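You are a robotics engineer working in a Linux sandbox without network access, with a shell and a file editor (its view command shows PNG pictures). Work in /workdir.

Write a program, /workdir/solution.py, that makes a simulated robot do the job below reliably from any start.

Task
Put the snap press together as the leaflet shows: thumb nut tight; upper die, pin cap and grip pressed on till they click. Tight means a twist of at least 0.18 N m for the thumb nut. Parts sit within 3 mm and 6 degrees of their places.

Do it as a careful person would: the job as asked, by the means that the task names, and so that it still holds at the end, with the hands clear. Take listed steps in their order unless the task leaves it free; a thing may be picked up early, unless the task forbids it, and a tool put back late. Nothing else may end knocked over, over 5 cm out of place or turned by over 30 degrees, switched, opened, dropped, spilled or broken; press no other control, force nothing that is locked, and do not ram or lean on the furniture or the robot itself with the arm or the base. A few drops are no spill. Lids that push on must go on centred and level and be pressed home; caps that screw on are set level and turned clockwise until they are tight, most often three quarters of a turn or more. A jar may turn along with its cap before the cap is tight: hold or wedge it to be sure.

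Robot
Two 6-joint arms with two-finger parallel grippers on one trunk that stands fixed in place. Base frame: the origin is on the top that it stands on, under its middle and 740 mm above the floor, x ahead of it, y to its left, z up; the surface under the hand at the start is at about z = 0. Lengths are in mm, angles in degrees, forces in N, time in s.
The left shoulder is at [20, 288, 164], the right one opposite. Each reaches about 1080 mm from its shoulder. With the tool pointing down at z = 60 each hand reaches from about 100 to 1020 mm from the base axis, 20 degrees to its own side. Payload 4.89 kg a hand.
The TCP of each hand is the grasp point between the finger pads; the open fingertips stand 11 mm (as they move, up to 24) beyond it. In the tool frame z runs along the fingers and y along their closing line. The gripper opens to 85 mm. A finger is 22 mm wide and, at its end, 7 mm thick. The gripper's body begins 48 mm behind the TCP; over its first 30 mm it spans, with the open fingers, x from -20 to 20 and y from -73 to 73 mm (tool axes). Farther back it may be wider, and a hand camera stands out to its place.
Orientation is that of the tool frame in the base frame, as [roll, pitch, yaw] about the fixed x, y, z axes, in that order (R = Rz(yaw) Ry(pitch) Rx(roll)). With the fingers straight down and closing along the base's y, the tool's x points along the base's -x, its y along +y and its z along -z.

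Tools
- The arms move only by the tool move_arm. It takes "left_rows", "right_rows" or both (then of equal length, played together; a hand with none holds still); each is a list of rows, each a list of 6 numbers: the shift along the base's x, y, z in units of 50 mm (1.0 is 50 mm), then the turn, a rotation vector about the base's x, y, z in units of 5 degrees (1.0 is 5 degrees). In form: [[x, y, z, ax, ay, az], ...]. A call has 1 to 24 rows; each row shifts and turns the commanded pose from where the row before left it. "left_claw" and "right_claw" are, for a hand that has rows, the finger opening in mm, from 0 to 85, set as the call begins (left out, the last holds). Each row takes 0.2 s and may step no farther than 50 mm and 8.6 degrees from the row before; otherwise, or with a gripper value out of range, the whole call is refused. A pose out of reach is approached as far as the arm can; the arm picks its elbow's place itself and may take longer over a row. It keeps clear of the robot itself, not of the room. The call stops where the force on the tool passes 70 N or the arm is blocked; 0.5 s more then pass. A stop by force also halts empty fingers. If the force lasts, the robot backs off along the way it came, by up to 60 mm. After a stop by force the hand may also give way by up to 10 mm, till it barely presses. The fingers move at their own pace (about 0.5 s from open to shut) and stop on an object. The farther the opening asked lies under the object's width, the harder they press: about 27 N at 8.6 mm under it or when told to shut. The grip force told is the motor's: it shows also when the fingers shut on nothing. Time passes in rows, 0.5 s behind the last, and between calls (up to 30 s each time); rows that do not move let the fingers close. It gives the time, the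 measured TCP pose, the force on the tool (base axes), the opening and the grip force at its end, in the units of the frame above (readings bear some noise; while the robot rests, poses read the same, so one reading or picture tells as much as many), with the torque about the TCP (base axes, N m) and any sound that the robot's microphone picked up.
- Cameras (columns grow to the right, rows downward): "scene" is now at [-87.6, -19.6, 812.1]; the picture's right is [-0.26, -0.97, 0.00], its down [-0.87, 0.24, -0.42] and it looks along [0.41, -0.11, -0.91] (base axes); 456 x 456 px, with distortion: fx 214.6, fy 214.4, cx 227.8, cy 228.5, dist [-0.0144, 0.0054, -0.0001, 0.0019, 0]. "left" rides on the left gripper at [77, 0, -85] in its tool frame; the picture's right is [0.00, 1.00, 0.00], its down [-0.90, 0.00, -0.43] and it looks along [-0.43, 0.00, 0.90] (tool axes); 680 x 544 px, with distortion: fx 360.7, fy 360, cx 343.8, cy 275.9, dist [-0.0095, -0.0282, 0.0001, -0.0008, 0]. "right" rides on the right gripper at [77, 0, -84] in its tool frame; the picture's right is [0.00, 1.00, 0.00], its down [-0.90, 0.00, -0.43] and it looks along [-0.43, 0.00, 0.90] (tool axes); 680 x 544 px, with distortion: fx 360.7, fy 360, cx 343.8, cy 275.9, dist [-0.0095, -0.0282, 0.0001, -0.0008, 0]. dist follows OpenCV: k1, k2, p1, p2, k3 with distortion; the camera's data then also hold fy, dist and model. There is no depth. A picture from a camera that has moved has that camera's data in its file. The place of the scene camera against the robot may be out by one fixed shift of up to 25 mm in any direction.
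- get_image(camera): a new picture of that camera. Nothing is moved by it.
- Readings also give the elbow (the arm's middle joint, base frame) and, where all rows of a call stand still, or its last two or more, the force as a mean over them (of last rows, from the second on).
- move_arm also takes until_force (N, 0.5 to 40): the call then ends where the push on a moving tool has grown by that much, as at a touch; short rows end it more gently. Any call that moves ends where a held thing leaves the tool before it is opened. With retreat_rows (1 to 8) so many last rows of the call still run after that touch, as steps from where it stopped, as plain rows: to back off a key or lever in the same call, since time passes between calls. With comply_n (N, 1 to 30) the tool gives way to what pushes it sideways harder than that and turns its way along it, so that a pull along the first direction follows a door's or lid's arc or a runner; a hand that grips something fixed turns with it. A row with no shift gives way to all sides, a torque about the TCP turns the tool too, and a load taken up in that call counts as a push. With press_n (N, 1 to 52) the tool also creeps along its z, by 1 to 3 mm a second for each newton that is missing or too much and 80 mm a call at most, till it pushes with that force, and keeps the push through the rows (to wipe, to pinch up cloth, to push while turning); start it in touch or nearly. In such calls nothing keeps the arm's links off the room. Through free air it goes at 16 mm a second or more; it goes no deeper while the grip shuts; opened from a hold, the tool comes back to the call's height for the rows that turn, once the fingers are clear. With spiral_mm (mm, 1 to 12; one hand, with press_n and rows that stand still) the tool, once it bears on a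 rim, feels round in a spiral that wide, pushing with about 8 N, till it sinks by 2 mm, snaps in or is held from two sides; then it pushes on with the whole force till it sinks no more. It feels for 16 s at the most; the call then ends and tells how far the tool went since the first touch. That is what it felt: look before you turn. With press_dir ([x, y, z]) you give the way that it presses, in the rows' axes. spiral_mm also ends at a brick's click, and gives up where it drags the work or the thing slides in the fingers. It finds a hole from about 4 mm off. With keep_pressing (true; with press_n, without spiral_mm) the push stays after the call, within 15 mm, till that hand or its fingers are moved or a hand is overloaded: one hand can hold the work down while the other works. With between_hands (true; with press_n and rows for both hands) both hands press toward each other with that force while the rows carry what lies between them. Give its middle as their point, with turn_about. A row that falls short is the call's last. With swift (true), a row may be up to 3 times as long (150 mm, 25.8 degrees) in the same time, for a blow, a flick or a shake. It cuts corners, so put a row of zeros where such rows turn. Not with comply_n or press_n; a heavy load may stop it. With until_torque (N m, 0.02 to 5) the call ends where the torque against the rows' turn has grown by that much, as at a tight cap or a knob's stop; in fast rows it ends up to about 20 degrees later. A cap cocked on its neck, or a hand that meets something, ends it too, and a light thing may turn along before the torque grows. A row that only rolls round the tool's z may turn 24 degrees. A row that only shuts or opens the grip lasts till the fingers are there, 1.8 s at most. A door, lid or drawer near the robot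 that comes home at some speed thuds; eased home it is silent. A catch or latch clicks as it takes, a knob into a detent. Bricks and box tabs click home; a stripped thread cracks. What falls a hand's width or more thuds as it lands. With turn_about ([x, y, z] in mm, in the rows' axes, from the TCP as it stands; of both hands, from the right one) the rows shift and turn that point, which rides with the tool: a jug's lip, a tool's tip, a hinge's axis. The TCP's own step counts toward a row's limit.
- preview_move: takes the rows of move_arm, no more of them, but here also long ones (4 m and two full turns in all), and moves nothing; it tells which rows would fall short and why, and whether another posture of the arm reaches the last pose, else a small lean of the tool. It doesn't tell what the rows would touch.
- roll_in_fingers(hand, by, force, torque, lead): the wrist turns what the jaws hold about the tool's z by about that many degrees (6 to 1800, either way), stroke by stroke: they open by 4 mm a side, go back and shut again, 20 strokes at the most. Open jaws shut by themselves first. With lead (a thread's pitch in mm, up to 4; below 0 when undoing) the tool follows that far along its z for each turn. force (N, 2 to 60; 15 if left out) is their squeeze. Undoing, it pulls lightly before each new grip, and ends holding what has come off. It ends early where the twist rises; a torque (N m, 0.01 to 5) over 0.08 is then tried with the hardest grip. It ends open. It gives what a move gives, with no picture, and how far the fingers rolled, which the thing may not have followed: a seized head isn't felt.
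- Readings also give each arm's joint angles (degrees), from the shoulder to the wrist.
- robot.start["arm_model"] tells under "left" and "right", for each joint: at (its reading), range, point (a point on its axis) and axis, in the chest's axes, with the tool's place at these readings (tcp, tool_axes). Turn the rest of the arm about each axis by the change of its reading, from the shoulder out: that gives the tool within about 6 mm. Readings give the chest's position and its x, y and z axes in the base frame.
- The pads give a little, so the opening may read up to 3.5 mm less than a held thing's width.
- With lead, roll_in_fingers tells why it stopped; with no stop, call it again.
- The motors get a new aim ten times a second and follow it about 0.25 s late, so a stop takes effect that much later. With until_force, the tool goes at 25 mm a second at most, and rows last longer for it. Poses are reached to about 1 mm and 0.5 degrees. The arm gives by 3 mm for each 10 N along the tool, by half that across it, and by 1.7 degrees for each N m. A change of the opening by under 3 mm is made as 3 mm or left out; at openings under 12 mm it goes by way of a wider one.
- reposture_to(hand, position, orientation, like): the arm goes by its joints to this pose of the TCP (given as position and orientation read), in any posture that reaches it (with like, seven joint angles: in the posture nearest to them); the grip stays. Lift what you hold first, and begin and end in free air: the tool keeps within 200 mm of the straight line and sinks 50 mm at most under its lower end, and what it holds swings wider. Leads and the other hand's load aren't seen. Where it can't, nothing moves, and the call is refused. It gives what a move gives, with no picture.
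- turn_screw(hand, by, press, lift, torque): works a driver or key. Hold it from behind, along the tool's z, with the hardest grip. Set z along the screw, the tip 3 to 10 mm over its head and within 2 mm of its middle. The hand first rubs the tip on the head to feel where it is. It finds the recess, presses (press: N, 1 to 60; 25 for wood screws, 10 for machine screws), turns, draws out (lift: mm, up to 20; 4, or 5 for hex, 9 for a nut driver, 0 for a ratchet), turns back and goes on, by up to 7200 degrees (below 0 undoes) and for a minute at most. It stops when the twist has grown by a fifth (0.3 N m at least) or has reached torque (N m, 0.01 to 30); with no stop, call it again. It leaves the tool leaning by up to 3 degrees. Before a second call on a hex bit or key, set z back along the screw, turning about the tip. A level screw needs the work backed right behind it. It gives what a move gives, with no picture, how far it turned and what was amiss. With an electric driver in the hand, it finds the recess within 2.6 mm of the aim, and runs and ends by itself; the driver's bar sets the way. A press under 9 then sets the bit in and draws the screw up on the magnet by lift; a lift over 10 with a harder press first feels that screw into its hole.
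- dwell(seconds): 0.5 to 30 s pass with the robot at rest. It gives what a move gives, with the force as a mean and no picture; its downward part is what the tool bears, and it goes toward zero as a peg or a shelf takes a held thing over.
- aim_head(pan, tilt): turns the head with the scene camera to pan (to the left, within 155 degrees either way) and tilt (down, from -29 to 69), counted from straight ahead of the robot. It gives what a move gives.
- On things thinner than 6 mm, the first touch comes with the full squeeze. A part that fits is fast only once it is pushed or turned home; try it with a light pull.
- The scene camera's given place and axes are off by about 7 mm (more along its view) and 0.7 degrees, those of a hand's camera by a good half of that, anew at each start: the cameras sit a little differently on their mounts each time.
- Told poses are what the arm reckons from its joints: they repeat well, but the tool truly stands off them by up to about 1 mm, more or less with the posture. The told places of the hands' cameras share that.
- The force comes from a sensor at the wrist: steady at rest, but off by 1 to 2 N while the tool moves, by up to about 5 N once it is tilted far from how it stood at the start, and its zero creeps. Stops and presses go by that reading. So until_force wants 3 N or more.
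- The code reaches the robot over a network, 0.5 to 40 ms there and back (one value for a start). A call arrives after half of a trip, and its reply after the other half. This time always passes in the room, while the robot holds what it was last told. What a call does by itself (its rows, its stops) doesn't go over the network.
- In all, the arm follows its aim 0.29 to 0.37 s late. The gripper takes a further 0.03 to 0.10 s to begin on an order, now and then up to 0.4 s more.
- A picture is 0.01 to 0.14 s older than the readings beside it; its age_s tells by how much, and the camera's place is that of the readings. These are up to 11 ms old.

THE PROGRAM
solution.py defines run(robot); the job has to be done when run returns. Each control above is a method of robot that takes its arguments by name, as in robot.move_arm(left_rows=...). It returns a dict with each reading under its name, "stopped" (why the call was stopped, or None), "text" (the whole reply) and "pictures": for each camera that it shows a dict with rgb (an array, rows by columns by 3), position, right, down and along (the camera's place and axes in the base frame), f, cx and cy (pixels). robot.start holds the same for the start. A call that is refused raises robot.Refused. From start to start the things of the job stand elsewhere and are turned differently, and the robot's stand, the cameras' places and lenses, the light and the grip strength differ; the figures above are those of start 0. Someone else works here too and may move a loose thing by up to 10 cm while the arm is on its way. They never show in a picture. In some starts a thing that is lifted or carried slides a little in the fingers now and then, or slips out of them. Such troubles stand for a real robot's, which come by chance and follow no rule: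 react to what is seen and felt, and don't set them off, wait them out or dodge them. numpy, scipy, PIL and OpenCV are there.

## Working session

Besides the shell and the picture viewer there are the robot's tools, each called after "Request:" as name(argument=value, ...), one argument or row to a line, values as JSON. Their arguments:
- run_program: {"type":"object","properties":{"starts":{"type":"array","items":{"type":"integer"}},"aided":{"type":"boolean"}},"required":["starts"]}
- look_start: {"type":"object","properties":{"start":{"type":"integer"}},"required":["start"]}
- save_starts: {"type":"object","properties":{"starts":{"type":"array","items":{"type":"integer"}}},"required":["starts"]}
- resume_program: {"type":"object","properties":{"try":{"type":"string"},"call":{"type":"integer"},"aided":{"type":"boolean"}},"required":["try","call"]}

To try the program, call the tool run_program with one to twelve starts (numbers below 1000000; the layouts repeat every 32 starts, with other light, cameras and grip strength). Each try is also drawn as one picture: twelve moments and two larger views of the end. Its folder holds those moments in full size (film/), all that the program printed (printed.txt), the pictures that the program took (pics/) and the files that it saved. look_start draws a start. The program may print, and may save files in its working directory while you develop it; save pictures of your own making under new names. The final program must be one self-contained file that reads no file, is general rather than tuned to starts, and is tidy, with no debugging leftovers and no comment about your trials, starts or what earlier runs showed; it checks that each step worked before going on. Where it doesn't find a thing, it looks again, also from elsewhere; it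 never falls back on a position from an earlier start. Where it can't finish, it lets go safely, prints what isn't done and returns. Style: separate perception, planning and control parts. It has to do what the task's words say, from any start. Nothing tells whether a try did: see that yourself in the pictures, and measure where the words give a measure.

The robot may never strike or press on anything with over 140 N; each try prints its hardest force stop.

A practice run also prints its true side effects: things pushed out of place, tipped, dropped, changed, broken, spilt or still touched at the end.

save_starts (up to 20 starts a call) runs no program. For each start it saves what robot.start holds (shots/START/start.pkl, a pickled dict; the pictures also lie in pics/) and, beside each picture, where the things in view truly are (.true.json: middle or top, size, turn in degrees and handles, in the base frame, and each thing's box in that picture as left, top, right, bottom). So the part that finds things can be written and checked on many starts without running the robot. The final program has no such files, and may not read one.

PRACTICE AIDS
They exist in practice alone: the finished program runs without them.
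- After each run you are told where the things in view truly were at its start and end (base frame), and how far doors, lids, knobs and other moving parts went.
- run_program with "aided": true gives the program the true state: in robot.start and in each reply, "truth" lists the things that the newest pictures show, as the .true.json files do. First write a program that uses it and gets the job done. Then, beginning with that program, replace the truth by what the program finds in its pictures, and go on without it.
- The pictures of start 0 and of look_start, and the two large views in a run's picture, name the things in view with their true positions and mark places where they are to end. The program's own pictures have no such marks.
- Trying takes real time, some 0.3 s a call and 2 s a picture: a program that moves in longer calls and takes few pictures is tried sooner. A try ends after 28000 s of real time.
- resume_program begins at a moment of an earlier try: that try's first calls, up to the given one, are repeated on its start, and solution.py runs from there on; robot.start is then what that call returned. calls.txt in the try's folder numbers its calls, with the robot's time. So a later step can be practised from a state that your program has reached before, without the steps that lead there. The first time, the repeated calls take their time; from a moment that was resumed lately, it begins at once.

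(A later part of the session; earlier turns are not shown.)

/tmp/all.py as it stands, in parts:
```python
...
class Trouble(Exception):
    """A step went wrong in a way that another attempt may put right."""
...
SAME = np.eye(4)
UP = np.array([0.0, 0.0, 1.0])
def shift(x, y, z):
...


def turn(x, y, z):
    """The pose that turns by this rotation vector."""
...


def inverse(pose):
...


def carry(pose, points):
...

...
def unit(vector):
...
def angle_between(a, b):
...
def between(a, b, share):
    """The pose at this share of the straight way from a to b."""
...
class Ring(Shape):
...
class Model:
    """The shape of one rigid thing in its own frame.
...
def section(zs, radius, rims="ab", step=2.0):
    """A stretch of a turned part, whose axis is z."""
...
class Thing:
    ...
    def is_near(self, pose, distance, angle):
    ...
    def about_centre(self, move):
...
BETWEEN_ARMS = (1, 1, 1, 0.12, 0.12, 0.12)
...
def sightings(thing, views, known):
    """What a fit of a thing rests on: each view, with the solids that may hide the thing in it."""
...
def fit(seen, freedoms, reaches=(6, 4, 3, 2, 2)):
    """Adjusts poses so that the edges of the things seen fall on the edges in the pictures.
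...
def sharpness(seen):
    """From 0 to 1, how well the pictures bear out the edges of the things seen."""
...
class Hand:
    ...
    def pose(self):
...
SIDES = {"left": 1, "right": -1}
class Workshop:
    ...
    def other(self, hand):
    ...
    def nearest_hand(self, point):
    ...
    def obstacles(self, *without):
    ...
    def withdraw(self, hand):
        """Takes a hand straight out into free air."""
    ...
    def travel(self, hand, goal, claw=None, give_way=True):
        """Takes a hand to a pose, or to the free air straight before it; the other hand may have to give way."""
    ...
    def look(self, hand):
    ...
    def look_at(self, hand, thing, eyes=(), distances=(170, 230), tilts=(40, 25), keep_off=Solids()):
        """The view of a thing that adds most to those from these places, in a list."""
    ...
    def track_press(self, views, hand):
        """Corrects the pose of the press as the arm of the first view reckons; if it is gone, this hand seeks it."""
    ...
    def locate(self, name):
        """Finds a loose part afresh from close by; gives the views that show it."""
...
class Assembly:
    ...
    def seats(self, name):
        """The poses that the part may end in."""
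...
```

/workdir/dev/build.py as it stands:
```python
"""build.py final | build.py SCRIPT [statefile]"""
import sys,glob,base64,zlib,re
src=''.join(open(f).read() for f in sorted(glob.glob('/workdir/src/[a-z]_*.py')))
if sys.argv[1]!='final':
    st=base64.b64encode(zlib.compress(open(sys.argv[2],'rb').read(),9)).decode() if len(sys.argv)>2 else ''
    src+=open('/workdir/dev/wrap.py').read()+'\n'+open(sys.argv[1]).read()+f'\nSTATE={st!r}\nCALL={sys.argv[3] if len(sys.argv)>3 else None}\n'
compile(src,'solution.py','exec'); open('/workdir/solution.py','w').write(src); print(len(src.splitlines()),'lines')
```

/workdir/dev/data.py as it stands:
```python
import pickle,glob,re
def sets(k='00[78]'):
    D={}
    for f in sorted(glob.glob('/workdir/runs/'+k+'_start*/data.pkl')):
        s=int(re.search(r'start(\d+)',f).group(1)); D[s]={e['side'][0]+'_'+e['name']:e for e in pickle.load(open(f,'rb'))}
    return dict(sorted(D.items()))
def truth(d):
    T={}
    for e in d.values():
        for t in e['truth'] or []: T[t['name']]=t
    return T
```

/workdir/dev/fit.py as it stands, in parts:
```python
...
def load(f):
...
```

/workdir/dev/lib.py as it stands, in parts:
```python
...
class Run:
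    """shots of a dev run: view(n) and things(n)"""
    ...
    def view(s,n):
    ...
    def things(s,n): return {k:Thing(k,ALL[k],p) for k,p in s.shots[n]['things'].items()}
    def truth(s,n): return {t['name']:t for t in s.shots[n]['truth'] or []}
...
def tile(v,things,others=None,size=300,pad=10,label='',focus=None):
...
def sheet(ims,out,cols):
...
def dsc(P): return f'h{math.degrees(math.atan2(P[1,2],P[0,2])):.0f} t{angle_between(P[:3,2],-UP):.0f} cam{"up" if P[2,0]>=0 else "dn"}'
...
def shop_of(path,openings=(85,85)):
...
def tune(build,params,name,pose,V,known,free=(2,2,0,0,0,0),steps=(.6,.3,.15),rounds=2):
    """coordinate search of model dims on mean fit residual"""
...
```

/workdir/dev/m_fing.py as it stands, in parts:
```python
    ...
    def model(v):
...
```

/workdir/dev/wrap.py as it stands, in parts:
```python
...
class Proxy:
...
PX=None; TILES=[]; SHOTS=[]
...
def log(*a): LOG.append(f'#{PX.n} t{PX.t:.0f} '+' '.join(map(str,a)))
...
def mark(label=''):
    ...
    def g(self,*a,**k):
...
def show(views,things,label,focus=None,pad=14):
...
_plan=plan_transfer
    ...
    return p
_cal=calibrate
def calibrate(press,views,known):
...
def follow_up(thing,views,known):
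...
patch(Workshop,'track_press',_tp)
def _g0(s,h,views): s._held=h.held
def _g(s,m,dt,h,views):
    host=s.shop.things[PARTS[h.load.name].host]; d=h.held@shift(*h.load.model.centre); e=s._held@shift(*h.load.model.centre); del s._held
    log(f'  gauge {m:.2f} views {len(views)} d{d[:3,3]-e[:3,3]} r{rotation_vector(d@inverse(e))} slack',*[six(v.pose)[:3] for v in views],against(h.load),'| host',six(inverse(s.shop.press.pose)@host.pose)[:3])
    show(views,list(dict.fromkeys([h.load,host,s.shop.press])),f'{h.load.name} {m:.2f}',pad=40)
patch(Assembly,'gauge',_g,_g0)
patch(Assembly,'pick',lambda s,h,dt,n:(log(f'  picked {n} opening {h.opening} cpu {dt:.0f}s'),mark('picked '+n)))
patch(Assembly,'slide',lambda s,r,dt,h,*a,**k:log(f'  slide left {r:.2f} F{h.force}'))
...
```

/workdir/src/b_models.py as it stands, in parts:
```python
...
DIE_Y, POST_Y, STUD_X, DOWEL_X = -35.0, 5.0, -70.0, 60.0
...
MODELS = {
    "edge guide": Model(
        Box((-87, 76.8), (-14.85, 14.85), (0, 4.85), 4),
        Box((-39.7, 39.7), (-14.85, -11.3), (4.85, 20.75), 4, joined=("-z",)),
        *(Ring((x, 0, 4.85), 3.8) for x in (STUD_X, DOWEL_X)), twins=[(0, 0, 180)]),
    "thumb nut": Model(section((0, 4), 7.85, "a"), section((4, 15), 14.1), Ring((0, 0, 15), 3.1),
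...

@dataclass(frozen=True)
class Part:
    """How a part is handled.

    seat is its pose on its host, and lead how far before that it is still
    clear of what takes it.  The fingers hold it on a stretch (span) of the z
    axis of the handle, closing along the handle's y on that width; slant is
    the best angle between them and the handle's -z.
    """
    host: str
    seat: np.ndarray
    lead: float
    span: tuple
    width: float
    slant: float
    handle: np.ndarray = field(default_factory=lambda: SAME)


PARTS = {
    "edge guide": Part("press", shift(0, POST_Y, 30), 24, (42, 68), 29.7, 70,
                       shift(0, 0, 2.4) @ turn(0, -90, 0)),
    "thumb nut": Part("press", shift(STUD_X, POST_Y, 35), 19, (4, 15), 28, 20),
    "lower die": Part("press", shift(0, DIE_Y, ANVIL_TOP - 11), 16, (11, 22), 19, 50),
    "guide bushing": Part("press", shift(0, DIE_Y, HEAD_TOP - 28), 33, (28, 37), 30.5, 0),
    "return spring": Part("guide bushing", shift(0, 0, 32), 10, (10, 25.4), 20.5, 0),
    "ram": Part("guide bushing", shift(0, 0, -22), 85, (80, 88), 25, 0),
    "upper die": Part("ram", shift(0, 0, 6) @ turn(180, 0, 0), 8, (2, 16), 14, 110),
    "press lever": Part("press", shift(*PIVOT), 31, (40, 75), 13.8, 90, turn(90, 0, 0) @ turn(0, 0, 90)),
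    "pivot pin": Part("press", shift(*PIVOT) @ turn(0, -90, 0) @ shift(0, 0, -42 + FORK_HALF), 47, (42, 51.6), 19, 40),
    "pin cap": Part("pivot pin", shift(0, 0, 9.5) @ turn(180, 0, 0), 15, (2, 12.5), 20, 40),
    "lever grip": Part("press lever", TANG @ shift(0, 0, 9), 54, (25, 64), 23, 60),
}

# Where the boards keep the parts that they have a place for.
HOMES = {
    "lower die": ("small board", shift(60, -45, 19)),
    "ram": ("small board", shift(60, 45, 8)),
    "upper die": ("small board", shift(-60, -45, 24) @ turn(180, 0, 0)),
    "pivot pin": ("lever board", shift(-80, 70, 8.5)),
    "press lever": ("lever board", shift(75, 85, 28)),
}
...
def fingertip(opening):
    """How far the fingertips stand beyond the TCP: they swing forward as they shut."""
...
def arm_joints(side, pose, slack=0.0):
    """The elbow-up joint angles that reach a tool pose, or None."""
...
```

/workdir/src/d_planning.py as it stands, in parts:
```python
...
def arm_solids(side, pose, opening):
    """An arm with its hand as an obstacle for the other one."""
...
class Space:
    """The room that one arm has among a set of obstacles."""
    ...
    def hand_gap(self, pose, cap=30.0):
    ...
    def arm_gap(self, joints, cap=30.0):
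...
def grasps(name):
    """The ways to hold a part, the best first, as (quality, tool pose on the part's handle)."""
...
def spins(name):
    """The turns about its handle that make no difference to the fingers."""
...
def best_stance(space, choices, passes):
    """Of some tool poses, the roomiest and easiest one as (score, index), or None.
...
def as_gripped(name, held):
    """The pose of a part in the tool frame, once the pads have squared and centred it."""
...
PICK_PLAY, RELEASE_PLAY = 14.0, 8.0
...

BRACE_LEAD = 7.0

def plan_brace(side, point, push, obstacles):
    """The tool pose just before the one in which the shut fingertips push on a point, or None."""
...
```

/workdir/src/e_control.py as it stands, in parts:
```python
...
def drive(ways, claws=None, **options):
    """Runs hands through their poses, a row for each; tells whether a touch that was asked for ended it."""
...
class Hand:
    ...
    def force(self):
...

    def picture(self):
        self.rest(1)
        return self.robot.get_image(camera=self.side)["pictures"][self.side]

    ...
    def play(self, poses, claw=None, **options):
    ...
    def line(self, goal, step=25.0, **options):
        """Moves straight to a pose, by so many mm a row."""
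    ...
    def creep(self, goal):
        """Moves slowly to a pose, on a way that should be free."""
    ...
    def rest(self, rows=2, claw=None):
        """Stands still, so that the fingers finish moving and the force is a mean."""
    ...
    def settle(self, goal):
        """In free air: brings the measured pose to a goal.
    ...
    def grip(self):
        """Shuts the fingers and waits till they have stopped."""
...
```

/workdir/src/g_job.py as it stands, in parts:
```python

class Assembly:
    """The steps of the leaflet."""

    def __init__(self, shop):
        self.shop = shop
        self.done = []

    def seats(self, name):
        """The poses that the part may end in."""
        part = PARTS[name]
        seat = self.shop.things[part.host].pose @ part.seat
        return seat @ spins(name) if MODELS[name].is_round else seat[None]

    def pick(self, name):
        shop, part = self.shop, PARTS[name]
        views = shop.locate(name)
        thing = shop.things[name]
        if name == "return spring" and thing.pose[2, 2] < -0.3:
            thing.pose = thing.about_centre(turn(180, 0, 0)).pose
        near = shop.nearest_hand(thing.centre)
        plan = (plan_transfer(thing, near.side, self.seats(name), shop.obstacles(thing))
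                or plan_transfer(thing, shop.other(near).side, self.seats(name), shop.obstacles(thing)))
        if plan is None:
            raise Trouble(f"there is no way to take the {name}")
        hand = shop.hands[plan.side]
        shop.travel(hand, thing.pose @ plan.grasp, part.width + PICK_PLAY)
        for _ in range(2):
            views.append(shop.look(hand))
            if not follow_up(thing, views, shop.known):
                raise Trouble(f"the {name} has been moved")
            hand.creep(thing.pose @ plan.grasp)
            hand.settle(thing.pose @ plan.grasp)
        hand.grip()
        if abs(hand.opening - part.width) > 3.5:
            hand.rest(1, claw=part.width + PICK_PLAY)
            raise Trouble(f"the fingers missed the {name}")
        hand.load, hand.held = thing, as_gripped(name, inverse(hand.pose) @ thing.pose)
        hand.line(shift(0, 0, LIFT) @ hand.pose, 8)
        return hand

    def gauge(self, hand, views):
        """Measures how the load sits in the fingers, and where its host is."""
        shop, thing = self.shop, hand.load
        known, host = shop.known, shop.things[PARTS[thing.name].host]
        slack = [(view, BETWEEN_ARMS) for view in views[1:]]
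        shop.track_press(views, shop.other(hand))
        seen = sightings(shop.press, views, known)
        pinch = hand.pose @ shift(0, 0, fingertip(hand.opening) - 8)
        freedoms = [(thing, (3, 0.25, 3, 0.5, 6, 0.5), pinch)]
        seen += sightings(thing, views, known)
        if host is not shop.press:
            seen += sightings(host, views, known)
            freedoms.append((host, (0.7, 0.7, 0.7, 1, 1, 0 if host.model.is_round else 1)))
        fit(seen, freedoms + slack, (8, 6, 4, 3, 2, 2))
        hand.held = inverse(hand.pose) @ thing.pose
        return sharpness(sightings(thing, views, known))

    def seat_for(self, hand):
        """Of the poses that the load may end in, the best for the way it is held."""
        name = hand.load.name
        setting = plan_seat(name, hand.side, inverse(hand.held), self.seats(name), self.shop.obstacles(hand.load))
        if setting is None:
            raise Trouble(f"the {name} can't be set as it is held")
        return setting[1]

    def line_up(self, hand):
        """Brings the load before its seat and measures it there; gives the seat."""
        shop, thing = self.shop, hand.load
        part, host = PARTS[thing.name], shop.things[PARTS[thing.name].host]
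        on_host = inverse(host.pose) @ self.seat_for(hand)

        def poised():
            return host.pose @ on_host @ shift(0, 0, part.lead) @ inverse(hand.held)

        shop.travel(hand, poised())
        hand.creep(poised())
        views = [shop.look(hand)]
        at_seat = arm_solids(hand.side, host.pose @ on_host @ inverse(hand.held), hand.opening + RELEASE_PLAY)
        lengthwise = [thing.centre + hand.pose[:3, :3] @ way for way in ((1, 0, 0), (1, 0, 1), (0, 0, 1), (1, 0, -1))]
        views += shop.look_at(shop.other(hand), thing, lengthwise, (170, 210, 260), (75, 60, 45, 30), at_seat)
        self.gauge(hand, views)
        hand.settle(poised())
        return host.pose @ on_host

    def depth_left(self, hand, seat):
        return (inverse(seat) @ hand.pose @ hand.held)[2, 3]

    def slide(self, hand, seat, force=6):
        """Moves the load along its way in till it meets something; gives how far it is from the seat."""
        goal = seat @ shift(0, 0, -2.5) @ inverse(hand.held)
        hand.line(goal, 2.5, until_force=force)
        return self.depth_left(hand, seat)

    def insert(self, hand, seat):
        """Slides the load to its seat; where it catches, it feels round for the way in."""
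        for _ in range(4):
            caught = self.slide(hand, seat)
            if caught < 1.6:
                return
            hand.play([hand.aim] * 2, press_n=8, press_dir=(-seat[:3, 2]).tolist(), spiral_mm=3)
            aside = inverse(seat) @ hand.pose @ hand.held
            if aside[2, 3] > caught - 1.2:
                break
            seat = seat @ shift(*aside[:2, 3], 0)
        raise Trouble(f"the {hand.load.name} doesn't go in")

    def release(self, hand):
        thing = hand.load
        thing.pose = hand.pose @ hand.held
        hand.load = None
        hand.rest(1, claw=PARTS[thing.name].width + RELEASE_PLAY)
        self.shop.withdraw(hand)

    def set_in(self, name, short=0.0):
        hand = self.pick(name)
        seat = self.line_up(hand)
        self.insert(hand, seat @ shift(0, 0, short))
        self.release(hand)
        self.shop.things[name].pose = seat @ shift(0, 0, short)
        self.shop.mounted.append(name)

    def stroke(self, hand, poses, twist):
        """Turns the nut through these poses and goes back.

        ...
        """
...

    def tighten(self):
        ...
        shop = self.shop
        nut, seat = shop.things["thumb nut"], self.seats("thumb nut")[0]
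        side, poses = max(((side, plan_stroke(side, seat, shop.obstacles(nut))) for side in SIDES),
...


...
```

```bash
cd /workdir && cat > /tmp/t20.py <<'E'
exec(open('/workdir/dev/lib.py').read())
job,shop=shop_of('/workdir/runs/025_start5/state429.pkl')
t=shop.things['upper die']; part=PARTS[t.name]
ob=shop.obstacles(t); seats=job.seats(t.name)
side='left'
S1=Space(side,ob,part.width+PICK_PLAY); S2=Space(side,ob,part.width+RELEASE_PLAY)
rows=[]
for q,hold in grasps(t.name):
  sl=angle_between(hold[:3,2],-UP)
  if not 95<sl<145: continue
  for roll in (SAME,turn(0,0,180)):
    ch=spins(t.name)@hold@roll
    g1=max(S1.hand_gap(t.pose@c) for c in ch[::3])
    g2=max(min(S2.hand_gap(s@hold@roll),S2.hand_gap(s@shift(0,0,8)@hold@roll)) for s in seats[::3])
    rows.append((min(g1,g2),q,sl,hold[:3,3],dsc(t.pose@hold@roll)[-5:],g1,g2))
for r in sorted(rows,key=lambda r:-r[0])[:25]: print(np.round(r[0],1),round(r[1],2),round(r[2]),r[3],r[4],round(r[5],1),round(r[6],1))
E
OMP_NUM_THREADS=1 python3 /tmp/t20.py
```

```text
-0.4 1.06 120 [-16.01   0.    -5.64] camup 0.6 -0.4
-0.4 0.8 120 [-18.17   0.    -4.59] camup -0.4 0.6
-0.6 0.46 110 [-19.72   0.    -5.88] camup -0.6 -0.5
-1.3 1.02 110 [-12.2    0.    -5.44] camup -1.0 -1.3
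-1.4 1.0 110 [-17.37   0.    -5.02] camup -1.4 -0.8
-1.6 0.69 130 [-16.08   0.    -7.59] camdn 0.3 -1.6
-1.6 0.69 130 [-16.08   0.    -7.59] camup 0.3 -1.6
-1.6 1.37 120 [-13.84   0.    -4.39] camup -0.6 -1.6
-1.6 1.18 120 [-13.84   0.    -6.69] camup 1.7 -1.6
-1.7 0.52 120 [-18.17   0.    -6.89] camup 1.9 -1.7
-1.7 1.34 120 [-16.01   0.    -3.34] camup -1.7 0.1
-1.9 1.39 130 [-14.16   0.    -1.38] camup -1.9 -0.0
-1.9 1.39 130 [-14.16   0.    -1.38] camdn -1.9 -0.0
-2.0 0.96 130 [-16.08   0.    -5.29] camdn -2.0 -1.6
-2.0 0.96 130 [-16.08   0.    -5.29] camup -2.0 -1.6
-2.1 1.19 120 [-7.78  0.   -3.19] camup -1.8 -2.1
-2.1 1.36 120 [-11.25   0.    -2.89] camup -2.1 -1.7
-2.3 0.95 110 [-15.02   0.    -6.47] camup 0.0 -2.3
-2.3 1.21 140 [-13.49   0.    -3.28] camdn -2.3 -1.9
-2.3 1.21 140 [-13.49   0.    -3.28] camup -2.3 -1.9
-2.3 1.2 110 [-15.02   0.    -4.17] camup -2.3 0.0
-2.4 0.74 110 [-17.37   0.    -7.32] camup 0.9 -2.4
-2.5 1.27 130 [-16.08   0.    -0.69] camdn -2.5 0.7
-2.5 1.27 130 [-16.08   0.    -0.69] camup -2.5 0.7
-2.6 1.43 120 [-16.01   0.     1.26] camup -2.6 1.9
```

```bash
cd /workdir && for d in runs/008_* runs/009_* runs/012_* runs/017_*; do echo $d $(stat -c %y $d/calls.txt | cut -c12-19) $(stat -c %y $d/solution.py | cut -c12-19) $(tail -1 $d/calls.txt | cut -c1-60); done; nproc; free -g | head -2
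```

```text
runs/008_start1 00:00:00 00:17:17 40 43.0 s get_image
runs/008_start11 00:00:00 00:16:42 40 44.0 s get_image
runs/008_start12 00:00:00 00:17:43 40 45.1 s get_image
runs/008_start18 00:00:00 00:17:10 40 43.6 s get_image
runs/008_start21 00:00:00 00:16:42 37 40.8 s get_image
runs/008_start23 00:00:00 00:17:43 40 45.2 s get_image
runs/008_start28 00:00:00 00:17:11 40 42.3 s get_image
runs/008_start30 00:00:00 00:16:44 40 45.4 s get_image
runs/008_start4 00:00:00 00:16:43 40 45.5 s get_image
runs/008_start6 00:00:00 00:17:09 40 44.0 s get_image
runs/009_start35 00:00:00 00:32:27 85 126.8 s get_image
runs/009_start38 00:00:00 00:32:46 85 132.9 s get_image
runs/009_start39 00:00:00 00:32:28 81 110.5 s get_image
runs/009_start45 00:00:00 00:32:49 76 117.3 s get_image
runs/009_start55 00:00:00 00:32:27 89 128.3 s get_image
runs/009_start60 00:32:28
runs/012_start35 00:00:00 01:10:11 52 97.0 s get_image
runs/012_start5 00:00:00 01:10:13 91 179.6 s move_arm
runs/017_start5 00:00:00 01:31:29 226 460.1 s get_image
2
               total        used        free      shared  buff/cache   available
Mem:               3           0           3           0           0           3stat: cannot statx 'runs/009_start60/calls.txt': No such file or directory
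tail: cannot open 'runs/009_start60/calls.txt' for reading: No such file or directory
```

```bash
cd /workdir && cp -r src /tmp/src_bak1 && python3 - <<'E'
p='src/b_models.py'; s=open(p).read()
s=s.replace('''shift(STUD_X, POST_Y, 35), 19,''','''shift(STUD_X, POST_Y, 35), 13,''')
s=s.replace('''turn(180, 0, 0), 8, (2, 16), 14, 110)''','''turn(180, 0, 0), 9.5, (2, 16), 14, 110)''')
s=s.replace('''# Where the boards keep''','''# For each push fit, the thing and the point on it that the other hand holds against the push.
BACKS = {
    "upper die": ("ram", (0, 0, 90)),
    "pin cap": ("pivot pin", (0, 0, 52)),
    "lever grip": ("press", (0, 47, 186)),
}

THREAD_LENGTH = 5.5

# Where the boards keep''')
open(p,'w').write(s)

p='src/d_planning.py'; s=open(p).read()
a=s.index('@dataclass\nclass Transfer'); b=s.index('BRACE_LEAD = ')
s=s[:a]+'''@dataclass(frozen=True)
class Place:
    """Where a part is to go.

    seat is its pose on the host, and entry leads from there, in the host's
    axes, to where the part is still clear of the host.
    """
    host: Thing
    seat: np.ndarray
    entry: np.ndarray

    @property
    def pose(self):
        return self.host.pose @ self.seat

    @property
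    def poised(self):
        return self.host.pose @ shift(*self.entry) @ self.seat

    @property
    def way(self):
        """The direction in which the part goes in."""
        return -unit(self.host.pose[:3, :3] @ self.entry)

    def at(self, pose):
        return Place(self.host, inverse(self.host.pose) @ pose, self.entry)


LIFT = 32.0
PICK_PLAY, RELEASE_PLAY = 14.0, 8.0


def plan_seat(name, side, grasp, place, obstacles):
    """Of the turns that a part may have at its place, the best for this grasp as (score, place), or None."""
    seats = place.pose @ (spins(name) if MODELS[name].is_round else SAME[None])
    way_in = [between(SAME, place.poised @ inverse(place.pose), share) for share in (0.5, 1)]
    stance = best_stance(Space(side, obstacles, PARTS[name].width + RELEASE_PLAY), seats @ grasp, way_in)
    return stance and (stance[0], place.at(seats[stance[1]]))


def plan_transfer(thing, side, place, obstacles):
    """The best grasp (a tool pose on the part) for one hand to take a part from where it lies to a place, or None."""
    part = PARTS[thing.name]
    space = Space(side, obstacles, part.width + PICK_PLAY)
    best, best_score = None, -math.inf
    for (quality, hold), roll in itertools.product(grasps(thing.name), (SAME, turn(0, 0, 180))):
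        if quality + 1.75 < best_score:
            break
        choices = part.handle @ spins(thing.name) @ hold @ roll
        for group in [choices] if thing.model.is_round else choices[:, None]:
            taking = best_stance(space, thing.pose @ group, [shift(0, 0, LIFT)])
            if taking is None or quality + taking[0] + 0.9 < best_score:
                continue
            setting = plan_seat(thing.name, side, group[taking[1]], place, obstacles)
            if setting is not None and quality + taking[0] + setting[0] > best_score:
                best, best_score = group[taking[1]], quality + taking[0] + setting[0]
    return best


'''+s[b:]
open(p,'w').write(s)
E
cat > /tmp/t20.py <<'E'
exec(open('/workdir/dev/lib.py').read())
job,shop=shop_of('/workdir/runs/025_start5/state429.pkl')
def place(name):
    p=PARTS[name]; return Place(shop.things[p.host],p.seat,p.seat[:3,2]*p.lead)
def tr(t,pl):
  for side in SIDES:
    t0=time.time(); ob=shop.obstacles(t); g=plan_transfer(t,side,pl,ob)
    if g is None: print(t.name,side,None,time.time()-t0); continue
    q=plan_seat(t.name,side,g,pl,ob)[1]; S=Space(side,ob,PARTS[t.name].width+8)
    print(t.name,side,g[:3,3],dsc(t.pose@g),dsc(q.pose@g),[round(S.hand_gap(x@g),1) for x in (t.pose,q.pose,q.poised)],round(time.time()-t0,1))
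    if t.name in BACKS and pl.host.name!='lower die':
        o='left' if side=='right' else 'right'; n,pt=BACKS[t.name]
        t0=time.time();b=plan_brace(o,carry(shop.things[n].pose,pt),-pl.way,ob+arm_solids(side,q.pose@g,22)); print('   brace',b is not None and (dsc(b),b[:3,3],b[:3,1]),round(time.time()-t0,1))
t=shop.things['upper die']
pl=Place(shop.things['lower die'],shift(0,0,39)@turn(180,0,0),3*UP)
tr(t,pl); t.pose=pl.pose
for n in ['upper die','press lever','pivot pin','pin cap','lever grip']:
    t=shop.things[n]; pl=place(n); tr(t,pl); t.pose=pl.pose
E
OMP_NUM_THREADS=1 python3 /tmp/t20.py
```

```text
upper die left [11.99  6.92 -6.69] h153 t60 camup h120 t60 camup [np.float64(1.5), np.float64(2.7), np.float64(3.7)] 1.7
upper die right [16.08 -0.   -9.89] h-177 t50 camup h140 t50 camup [np.float64(2.4), np.float64(3.2), np.float64(2.8)] 4.5
upper die left None 16.436907291412354
upper die right None 10.419416904449463
press lever left [  0.   -53.5   15.99] h1 t0 camup h29 t0 camdn [np.float64(12.4), np.float64(4.1), np.float64(26.9)] 0.2
press lever right [  0.   -53.5   15.99] h1 t0 camup h29 t0 camdn [np.float64(12.4), np.float64(4.1), np.float64(26.9)] 0.0
pivot pin left [12.92  4.7  65.54] h-158 t60 camup h-0 t30 camdn [np.float64(23.1), np.float64(2.3), np.float64(30.0)] 11.7
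pivot pin right [10.53 -8.84 65.54] h142 t60 camup h-0 t30 camdn [np.float64(23.1), np.float64(2.3), np.float64(30.0)] 8.1
pin cap left [-8.13 -1.43 25.9 ] h130 t37 camup h172 t51 camdn [np.float64(1.6), np.float64(2.6), np.float64(12.8)] 1.1
   brace ('h-0 t40 camdn', array([276.34,  59.74, 193.66]), array([ 0.,  1., -0.])) 0.1
pin cap right [-8.13 -1.43 25.9 ] h130 t37 camdn h172 t51 camup [np.float64(1.6), np.float64(2.6), np.float64(12.8)] 0.7
   brace ('h-0 t55 camdn', array([273.7 ,  59.73, 187.68]), array([ 0.,  1., -0.])) 0.1
lever grip left [-17.93  -3.16  34.  ] h-92 t11 camup h-131 t32 camup [np.float64(2.3), np.float64(10.7), np.float64(30.0)] 1.7
   brace False 0.2
lever grip right [-15.77   0.    24.9 ] h-158 t34 camup h-127 t67 camup [np.float64(1.8), np.float64(10.5), np.float64(24.7)] 0.9
   brace ('h-104 t100 camup', array([330.57, 105.89, 172.93]), array([-0.71,  0.3 ,  0.64])) 0.1
```

```bash
cd /workdir && cat > /tmp/t21.py <<'E'
exec(open('/workdir/dev/lib.py').read())
job,shop=shop_of('/workdir/runs/025_start5/state429.pkl')
t=shop.things['upper die']; part=PARTS[t.name]; t.pose=shop.things['lower die'].pose@shift(0,0,39)@turn(180,0,0)
ob=shop.obstacles(t); seat=shop.things['ram'].pose@part.seat
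side='right'
S1=Space(side,ob,part.width+PICK_PLAY); S2=Space(side,ob,part.width+RELEASE_PLAY)
rows=[]
for q,hold in grasps(t.name):
  sl=angle_between(hold[:3,2],-UP)
  if not 85<sl<125: continue
  for roll in (SAME,):
    best=None
    for c in spins(t.name)@hold@roll:
        P=t.pose@c
        g1=S1.hand_gap(P); g2=S2.hand_gap(shift(0,0,15)@P)
        j=arm_joints(side,P)
        if j is None: continue
        r=(min(g1,g2),q,sl,hold[:3,3],dsc(P),g1,g2,S1.arm_gap(j),S1.hand_gap(shift(0,0,32)@P))
        if best is None or r[0]>best[0]: best=r
    if best: rows.append(best)
for r in sorted(rows,key=lambda r:-r[0])[:14]: print(np.round(r[0],1),round(r[1],2),round(r[2]),r[3],r[4],np.round(r[5:],1))
E
OMP_NUM_THREADS=1 python3 /tmp/t21.py
```

```text
4.0 1.28 120 [-18.17   0.     2.31] h30 t60 camdn [ 4.4  4.  30.  -4. ]
3.8 1.47 110 [-17.37   0.     4.18] h130 t70 camdn [ 3.8  3.8 14.4 -3.8]
3.8 1.47 110 [-17.37   0.     1.88] h130 t70 camdn [ 4.5  3.8 15.4 -4.9]
3.8 1.19 110 [-19.72   0.     1.02] h20 t70 camdn [ 3.8  4.  -5.9 -5.3]
3.4 1.47 120 [-13.84   0.     2.51] h140 t60 camdn [ 4.3  3.4 19.8 -4.9]
3.3 1.44 110 [-17.37   0.    -0.42] h130 t70 camdn [ 4.5  3.3 16.4 -4.9]
3.2 1.42 120 [-16.01   0.     3.56] h90 t60 camdn [ 3.2  4.3 29.4 -4.6]
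3.2 1.55 110 [-15.02   0.     5.03] h130 t70 camdn [ 3.2  4.1 15.3 -4.6]
3.2 1.56 110 [-15.02   0.     2.73] h130 t70 camdn [ 3.2  4.1 16.3 -4.6]
3.2 1.45 110 [-17.37   0.     6.48] h130 t70 camdn [ 3.2  4.1 13.3 -3.8]
2.8 0.94 110 [-19.72   0.    -1.28] h-10 t70 camdn [  4.6   2.8 -43.7  -9.2]
2.7 1.53 110 [-12.2    0.     1.46] h-10 t70 camdn [  3.2   2.7 -37.5  -9.5]
2.5 1.33 110 [-19.72   0.     3.32] h130 t70 camdn [ 2.5  3.7 13.4 -4.6]
2.3 1.53 110 [-15.02   0.     7.33] h130 t70 camdn [ 2.3  4.1 14.3 -3.1]
```

```bash
cd /workdir && python3 - <<'E'
p='src/d_planning.py'; s=open(p).read()
s=s.replace('''def plan_transfer(thing, side, place, obstacles):''','''def lift_for(thing, place):
    """The shift that takes a part clear of where it lies; it is less if its place is right above."""
    return shift(0, 0, min(LIFT, np.linalg.norm(thing.at(place.poised).centre - thing.centre)))


def plan_transfer(thing, side, place, obstacles):''')
s=s.replace("[shift(0, 0, LIFT)])","[lift_for(thing, place)])")
open(p,'w').write(s)

p='src/g_job.py'; s=open(p).read()
a=s.index('    def stroke(')
tail=s[a:]
head='''

class Assembly:
    """The steps of the leaflet."""

    def __init__(self, shop):
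        self.shop = shop

    def place_of(self, name):
        part = PARTS[name]
        return Place(self.shop.things[part.host], part.seat, part.seat[:3, 2] * part.lead)

    def pick(self, name, place):
        shop, part = self.shop, PARTS[name]
        views = shop.locate(name)
        thing = shop.things[name]
        if name == "return spring" and thing.pose[2, 2] < -0.3:
            thing.pose = thing.about_centre(turn(180, 0, 0)).pose
        near = shop.nearest_hand(thing.centre)
        for hand in (near, shop.other(near)):
            grasp = plan_transfer(thing, hand.side, place, shop.obstacles(thing))
            if grasp is not None:
                break
        else:
            raise Trouble(f"there is no way to take the {name}")
        shop.travel(hand, thing.pose @ grasp, part.width + PICK_PLAY)
        for _ in range(2):
            views.append(shop.look(hand))
            if not follow_up(thing, views, shop.known):
                raise Trouble(f"the {name} has been moved")
            hand.creep(thing.pose @ grasp)
            hand.settle(thing.pose @ grasp)
        hand.grip()
        if abs(hand.opening - part.width) > 3.5:
            hand.rest(1, claw=part.width + PICK_PLAY)
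            raise Trouble(f"the fingers missed the {name}")
        hand.load, hand.held = thing, as_gripped(name, inverse(hand.pose) @ thing.pose)
        hand.line(lift_for(thing, place) @ hand.pose, 8)
        return hand

    def fetch(self, name, place):
        """The hand that holds a part; it is picked up if none does."""
        holders = [hand for hand in self.shop.hands.values() if hand.load and hand.load.name == name]
        return holders[0] if holders else self.pick(name, place)

    def gauge(self, hand, host, views):
        """Measures how the load sits in the fingers, and where its host is."""
        shop, thing, known = self.shop, hand.load, self.shop.known
        slack = [(view, BETWEEN_ARMS) for view in views[1:]]
        shop.track_press(views, shop.other(hand))
        seen = sightings(shop.press, views, known)
        pinch = hand.pose @ shift(0, 0, fingertip(hand.opening) - 8)
        freedoms = [(thing, (3, 0.25, 3, 0.5, 6, 0.5), pinch)]
        seen += sightings(thing, views, known)
        if host is not shop.press:
            seen += sightings(host, views, known)
            freedoms.append((host, (0.7, 0.7, 0.7, 1, 1, 0 if host.model.is_round else 1)))
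        fit(seen, freedoms + slack, (8, 6, 4, 3, 2, 2))
        hand.held = inverse(hand.pose) @ thing.pose
        return sharpness(sightings(thing, views, known))

    def line_up(self, hand, place):
        """Brings the load before its place and measures it there; gives the place, turned to suit the grasp."""
        shop, thing = self.shop, hand.load
        setting = plan_seat(thing.name, hand.side, inverse(hand.held), place, shop.obstacles(thing))
        if setting is None:
            raise Trouble(f"the {thing.name} can't be set as it is held")
        place = setting[1]
        if not thing.is_near(place.poised, 8, 8) or angle_between(thing.pose[:3, 0], place.pose[:3, 0]) > 12:
            shop.travel(hand, hand.carrying(place.poised))
        hand.creep(hand.carrying(place.poised))
        views = [shop.look(hand)]
        at_seat = arm_solids(hand.side, hand.carrying(place.pose), hand.opening + RELEASE_PLAY)
        lengthwise = [thing.centre + hand.pose[:3, :3] @ way for way in ((1, 0, 0), (1, 0, 1), (0, 0, 1), (1, 0, -1))]
        views += shop.look_at(shop.other(hand), thing, lengthwise, (170, 210, 260), (75, 60, 45, 30), at_seat)
        self.gauge(hand, place.host, views)
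        hand.settle(hand.carrying(place.poised))
        return place

    def depth_left(self, hand, place):
        return (place.pose - hand.pose @ hand.held)[:3, 3] @ place.way

    def slide(self, hand, place, force=6):
        """Moves the load along its way in till it meets something; gives how far it is from the seat."""
        hand.line(shift(*2.5 * place.way) @ hand.carrying(place.pose), 2.5, until_force=force)
        return self.depth_left(hand, place)

    def insert(self, hand, place):
        """Slides the load to its seat; where it catches, it feels round for the way in."""
        for _ in range(4):
            caught = self.slide(hand, place)
            if caught < 1.6:
                return
            hand.play([hand.aim] * 2, press_n=8, press_dir=place.way.tolist(), spiral_mm=3)
            left = self.depth_left(hand, place)
            if left > caught - 1.2:
                break
            place = place.at(shift(*left * place.way) @ hand.pose @ hand.held)
        raise Trouble(f"the {hand.load.name} doesn't go in")

    def release(self, hand):
        thing = hand.load
        thing.pose = hand.pose @ hand.held
        hand.load = None
        hand.rest(1, claw=PARTS[thing.name].width + RELEASE_PLAY)
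        self.shop.withdraw(hand)

    def set_down(self, name, place):
        hand = self.fetch(name, place)
        place = self.line_up(hand, place)
        self.insert(hand, place)
        self.release(hand)
        self.shop.things[name].pose = place.pose

    def brace(self, helper, point, push, keep_off):
        """Sets the helper's shut fingertips against a point."""
        shop = self.shop
        pose = plan_brace(helper.side, point, push, shop.space(helper).obstacles + keep_off)
        if pose is None:
            raise Trouble(f"the {helper.side} hand finds no room to hold the work")
        shop.travel(helper, pose, 0)
        helper.creep(pose)
        if not helper.line(shift(*(BRACE_LEAD + 5) * push) @ pose, 1.5, until_force=3):
            raise Trouble(f"the {helper.side} hand has missed the work")

'''
tail=tail.replace('''nut, seat = shop.things["thumb nut"], self.seats("thumb nut")[0]''','''nut, seat = shop.things["thumb nut"], self.place_of("thumb nut").pose''')
open(p,'w').write(head+tail)

p='src/e_control.py'; s=open(p).read()
s=s.replace('''    def picture(self):''','''    def carrying(self, pose):
        """The tool pose that puts the load at this pose."""
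        return pose @ inverse(self.held)

    def picture(self):''')
open(p,'w').write(s)

p='dev/wrap.py'; s=open(p).read()
a=s.index('def plan_transfer('); b=s.index('_cal=calibrate')
s=s[:a]+'''def plan_transfer(thing,side,place,ob):
    t0=time.process_time(); g=_plan(thing,side,place,ob)
    if g is None: log(f'  plan {side} none {time.process_time()-t0:.0f}s')
    else: log(f'  plan {side} tcp{g[:3,3]} pick {dsc(thing.pose@g)} {time.process_time()-t0:.0f}s')
    return g
'''+s[b:]
s=s.replace("def _g0(s,h,views)","def _g0(s,h,host,views)").replace("def _g(s,m,dt,h,views):\n    host=s.shop.things[PARTS[h.load.name].host]; d=","def _g(s,m,dt,h,host,views):\n    d=")
s=s.replace("lambda s,h,dt,n:(log","lambda s,h,dt,n,pl:(log").replace("log(f'  gauge {m:.2f} views","log(f'  gauge {m:.2f} {dsc(h.pose)} views")
open(p,'w').write(s)
E
cat > dev/s/s8.py <<'E'
def script(job,shop):
    job.set_down('upper die',Place(shop.things['lower die'],shift(0,0,39)@turn(180,0,0),3*UP)); mark('on lower die')
    pl=job.place_of('upper die'); h=job.fetch('upper die',pl); pl=job.line_up(h,pl); mark('lined')
    o=shop.other(h); n,pt=BACKS['upper die']
    PX.verbose=1
    job.brace(o,carry(shop.things[n].pose,pt),-pl.way,arm_solids(h.side,h.carrying(pl.pose),h.opening+8)); mark('braced '+dsc(o.pose))
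    job.slide(h,pl,4); mark('slid')
    stay=o.pose
    for k in range(12):
        y=(o.pose-stay)[:3,3]@pl.way
        drive({h:[shift(*1.0*pl.way)@h.aim]*3,o:[shift(*-(0.5+y)*pl.way)@o.aim]*3})
        log('left',round(job.depth_left(h,pl),2),'yield',round(y,2),'clicks',h.clicks)
        if h.clicks or -h.force@pl.way>32: break
    log(PX.last['text']); mark('pushed')
    v=shop.look(h); show([v],[h.load,shop.things['ram']],'after',pad=40)
    log(PX.truth['upper die'],PX.truth['ram'])
E
python3 dev/build.py dev/s/s8.py runs/025_start5/state429.pkl
```

```text
2082 lines
```

Request:
resume_program(
  try="025_start5",
  call=429,
  aided=true,
)

```text
start 5: the program ran to its end; ended at 892 s after 60 calls; force stops 0; side effects: none; picture: runs/026_start5/film.png
truly, at the start (base frame, mm): lower die middle [388.0, 224.0, 31.0], turned 93.0 degrees; edge guide middle [357.0, -256.0, 29.0], turned 2.0 degrees; guide bushing middle [257.0, 258.0, 27.0], turned 147.0 degrees; return spring middle [301.0, 205.0, 21.0], turned 13.0 degrees; ram middle [383.0, 314.0, 53.0], turned 93.0 degrees; press lever middle [431.0, -233.0, 40.0], turned -88.0 degrees; pivot pin middle [275.0, -183.0, 34.0], turned 92.0 degrees; thumb nut middle [216.0, 399.0, 8.0], turned 38.0 degrees; upper die middle [268.0, 218.0, 16.0], turned 93.0 degrees; pin cap middle [313.0, -258.0, 15.0], turned 156.0 degrees; lever grip middle [316.0, -399.0, 12.0], turned 115.0 degrees; press leaflet middle [585.0, -240.0, 133.0], turned -90.0 degrees; small neck band middle [500.0, 347.0, 2.0], its own corners [[465.0, 268.0, 1.0], [531.0, 267.0, 1.0], [534.0, 268.0, 2.0], [468.0, 268.0, 3.0]], 56% lying open; lever board middle [357.0, -251.0, 15.0], turned -88.0 degrees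; press frame middle [330.0, 30.0, 98.0], turned -90.0 degrees; small parts board middle [325.0, 266.0, 15.0], turned -87.0 degrees
truly, at the end (base frame, mm): lower die middle [330.0, -5.0, 44.0], turned 51.0 degrees; edge guide middle [325.0, 36.0, 41.0], turned -90.0 degrees; guide bushing middle [330.0, -5.0, 121.0], turned 112.0 degrees; return spring middle [330.0, -5.0, 147.0], turned -16.0 degrees; ram middle [330.0, -5.0, 125.0], turned 50.0 degrees; press lever middle [432.0, -231.0, 40.0], turned -88.0 degrees; pivot pin middle [275.0, -183.0, 34.0], turned 93.0 degrees; thumb nut middle [260.0, 35.0, 42.0], turned -142.0 degrees; upper die middle [330.0, -3.0, 63.0], turned 67.0 degrees; pin cap middle [315.0, -257.0, 15.0], turned 157.0 degrees; press frame middle [330.0, 30.0, 98.0], turned -90.0 degrees; lever board middle [358.0, -249.0, 15.0], turned -87.0 degrees; small parts board middle [325.0, 266.0, 15.0], turned -87.0 degrees; press leaflet middle [585.0, -240.0, 133.0], turned -90.0 degrees; grey cardigan middle [295.0, 559.0, 28.0], its own corners (two of the hem, then the upper outer ends) [[303.0, 633.0, 3.0], [365.0, 480.0, 3.0], [294.0, 504.0, 5.0], [238.0, 561.0, 2.0]], the middle of its top edge [353.0, 586.0, 2.0], 16% lying open; small neck band middle [500.0, 347.0, 2.0], its own corners [[465.0, 268.0, 1.0], [531.0, 267.0, 1.0], [534.0, 268.0, 2.0], [468.0, 268.0, 3.0]], 56% lying open
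Trouble('the fingers missed the upper die')
```

```bash
cd /workdir && cut -c1-300 runs/026*/log.txt
```

```text
#436 t790   search 0.72 upper die c[268.32 218.19  15.56] ax[-0. -0. -1.] err[ 0.32  0.19 -0.44] tilt 180 1s
#436 t790   plan left tcp[11.99  6.92 -6.69] pick h153 t60 camup 1s
#439 t796   follow 0.67 d[-0.49 -0.35 -0.18] upper die c[267.84 217.83  15.38] ax[-0.  0. -1.] err[-0.16 -0.17 -0.62] tilt 180
#445 t806   follow 0.60 d[ 0.07  0.16 -0.53] upper die c[267.91 217.99  14.85] ax[-0.  0. -1.] err[-0.09 -0.01 -1.15] tilt 180
#449 t811   picked upper die opening 13.7 cpu 4s
#449 t811 == state picked upper die
#459 t835   press [0.55, 0.56] [329.85  29.52  -0.55  -0.06   0.03  -0.23] [330.0, 30.0, 98.0]
#459 t835   gauge 0.19 h120 t60 camup views 2 d[-1.8   0.02 -0.45] r[-0.01 -0.87 -0.01] slack [0. 0. 0.] [-0.68 -1.49 -1.81] upper die c[330.42  -6.61  65.01] ax[ 0.01 -0.01 -1.  ] err[ 0.42 -1.61 -2.99] tilt 180 | host [  0.26 -34.64  32.25]
#462 t839   slide left -2.38 F[ 0.9  2.5 -0.5]
#464 t842 == state on lower die
#472 t857   search 0.43 upper die c[329.54  -4.35  64.83] ax[-0. -0. -1.] err[ 0.54 -0.35  1.83] tilt 180 1s
#472 t857   plan right tcp[10.57  6.1   3.76] pick h120 t70 camup 1s
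#479 t879   follow 0.41 d[ 1.61  0.83 -1.61] upper die c[331.14  -3.52  63.21] ax[-0. -0. -1.] err[2.14 0.48 0.21] tilt 180
#483 t885   follow 0.41 d[ 0.19  0.49 -0.3 ] upper die c[331.33  -3.03  62.91] ax[-0. -0. -1.] err[ 2.33  0.97 -0.09] tilt 180
#489 t892 Traceback (most recent call last):
  File "solution.py", line 2060, in run
    try: script(JOB,JOB.shop)
         ~~~~~~^^^^^^^^^^^^^^
  File "solution.py", line 2066, in script
    pl=job.place_of('upper die'); h=job.fetch('upper die',pl); pl=job.line_up(h,pl); mark('lined')
                                    ~~~~~~~~~^^^^^^^^^^^^^^^^
  File "solution.py", line 1812, in fetch
    return holders[0] if holders else self.pick(name, place)
                                      ~~~~~~~~~^^^^^^^^^^^^^
  File "solution.py", line 2008, in g
    t0=time.process_time(); r=f(self,*a,**k)
                              ~^^^^^^^^^^^^^
  File "solution.py", line 1804, in pick
    raise Trouble(f"the fingers missed the {name}")
<run_path>.Trouble: the fingers missed the upper die

#489 t892 end
```

View /workdir/runs/026_start5/tiles0.jpg

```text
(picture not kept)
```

```bash
cd /workdir && cat > /tmp/t22.py <<'E'
exec(open('/workdir/dev/lib.py').read())
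R=Run('026_start5'); V=[R.view(n) for n in (433,436,439,445)]; T=R.things(445)
known=[t for n,t in T.items() if n!='upper die']
def build(r,h,c,rb,L): return Model(section((0,c),r,'ab'),section((c,L),(r,rb),'b'),Ring((0,0,0),h),colour='brass')
t=tune(build,[7,4,14,5.5,16],'upper die',shift(268,218,24)@turn(180,0,0),V,known,free=(2,2,.3,0,0,0))
sheet([tile(v,[t],size=400) for v in V]+[tile(R.view(n),[t.at(shift(329.6,-3.6,71)@turn(180,0,0))],size=400) for n in (467,472,479,483)],'/tmp/o.png',4)
E
OMP_NUM_THREADS=1 python3 /tmp/t22.py
```

```text
upper die [ 6.85  4.3  14.    5.35 16.15] 0.638 [ 268.03  217.96   23.88 -180.     -0.      0.  ]
```

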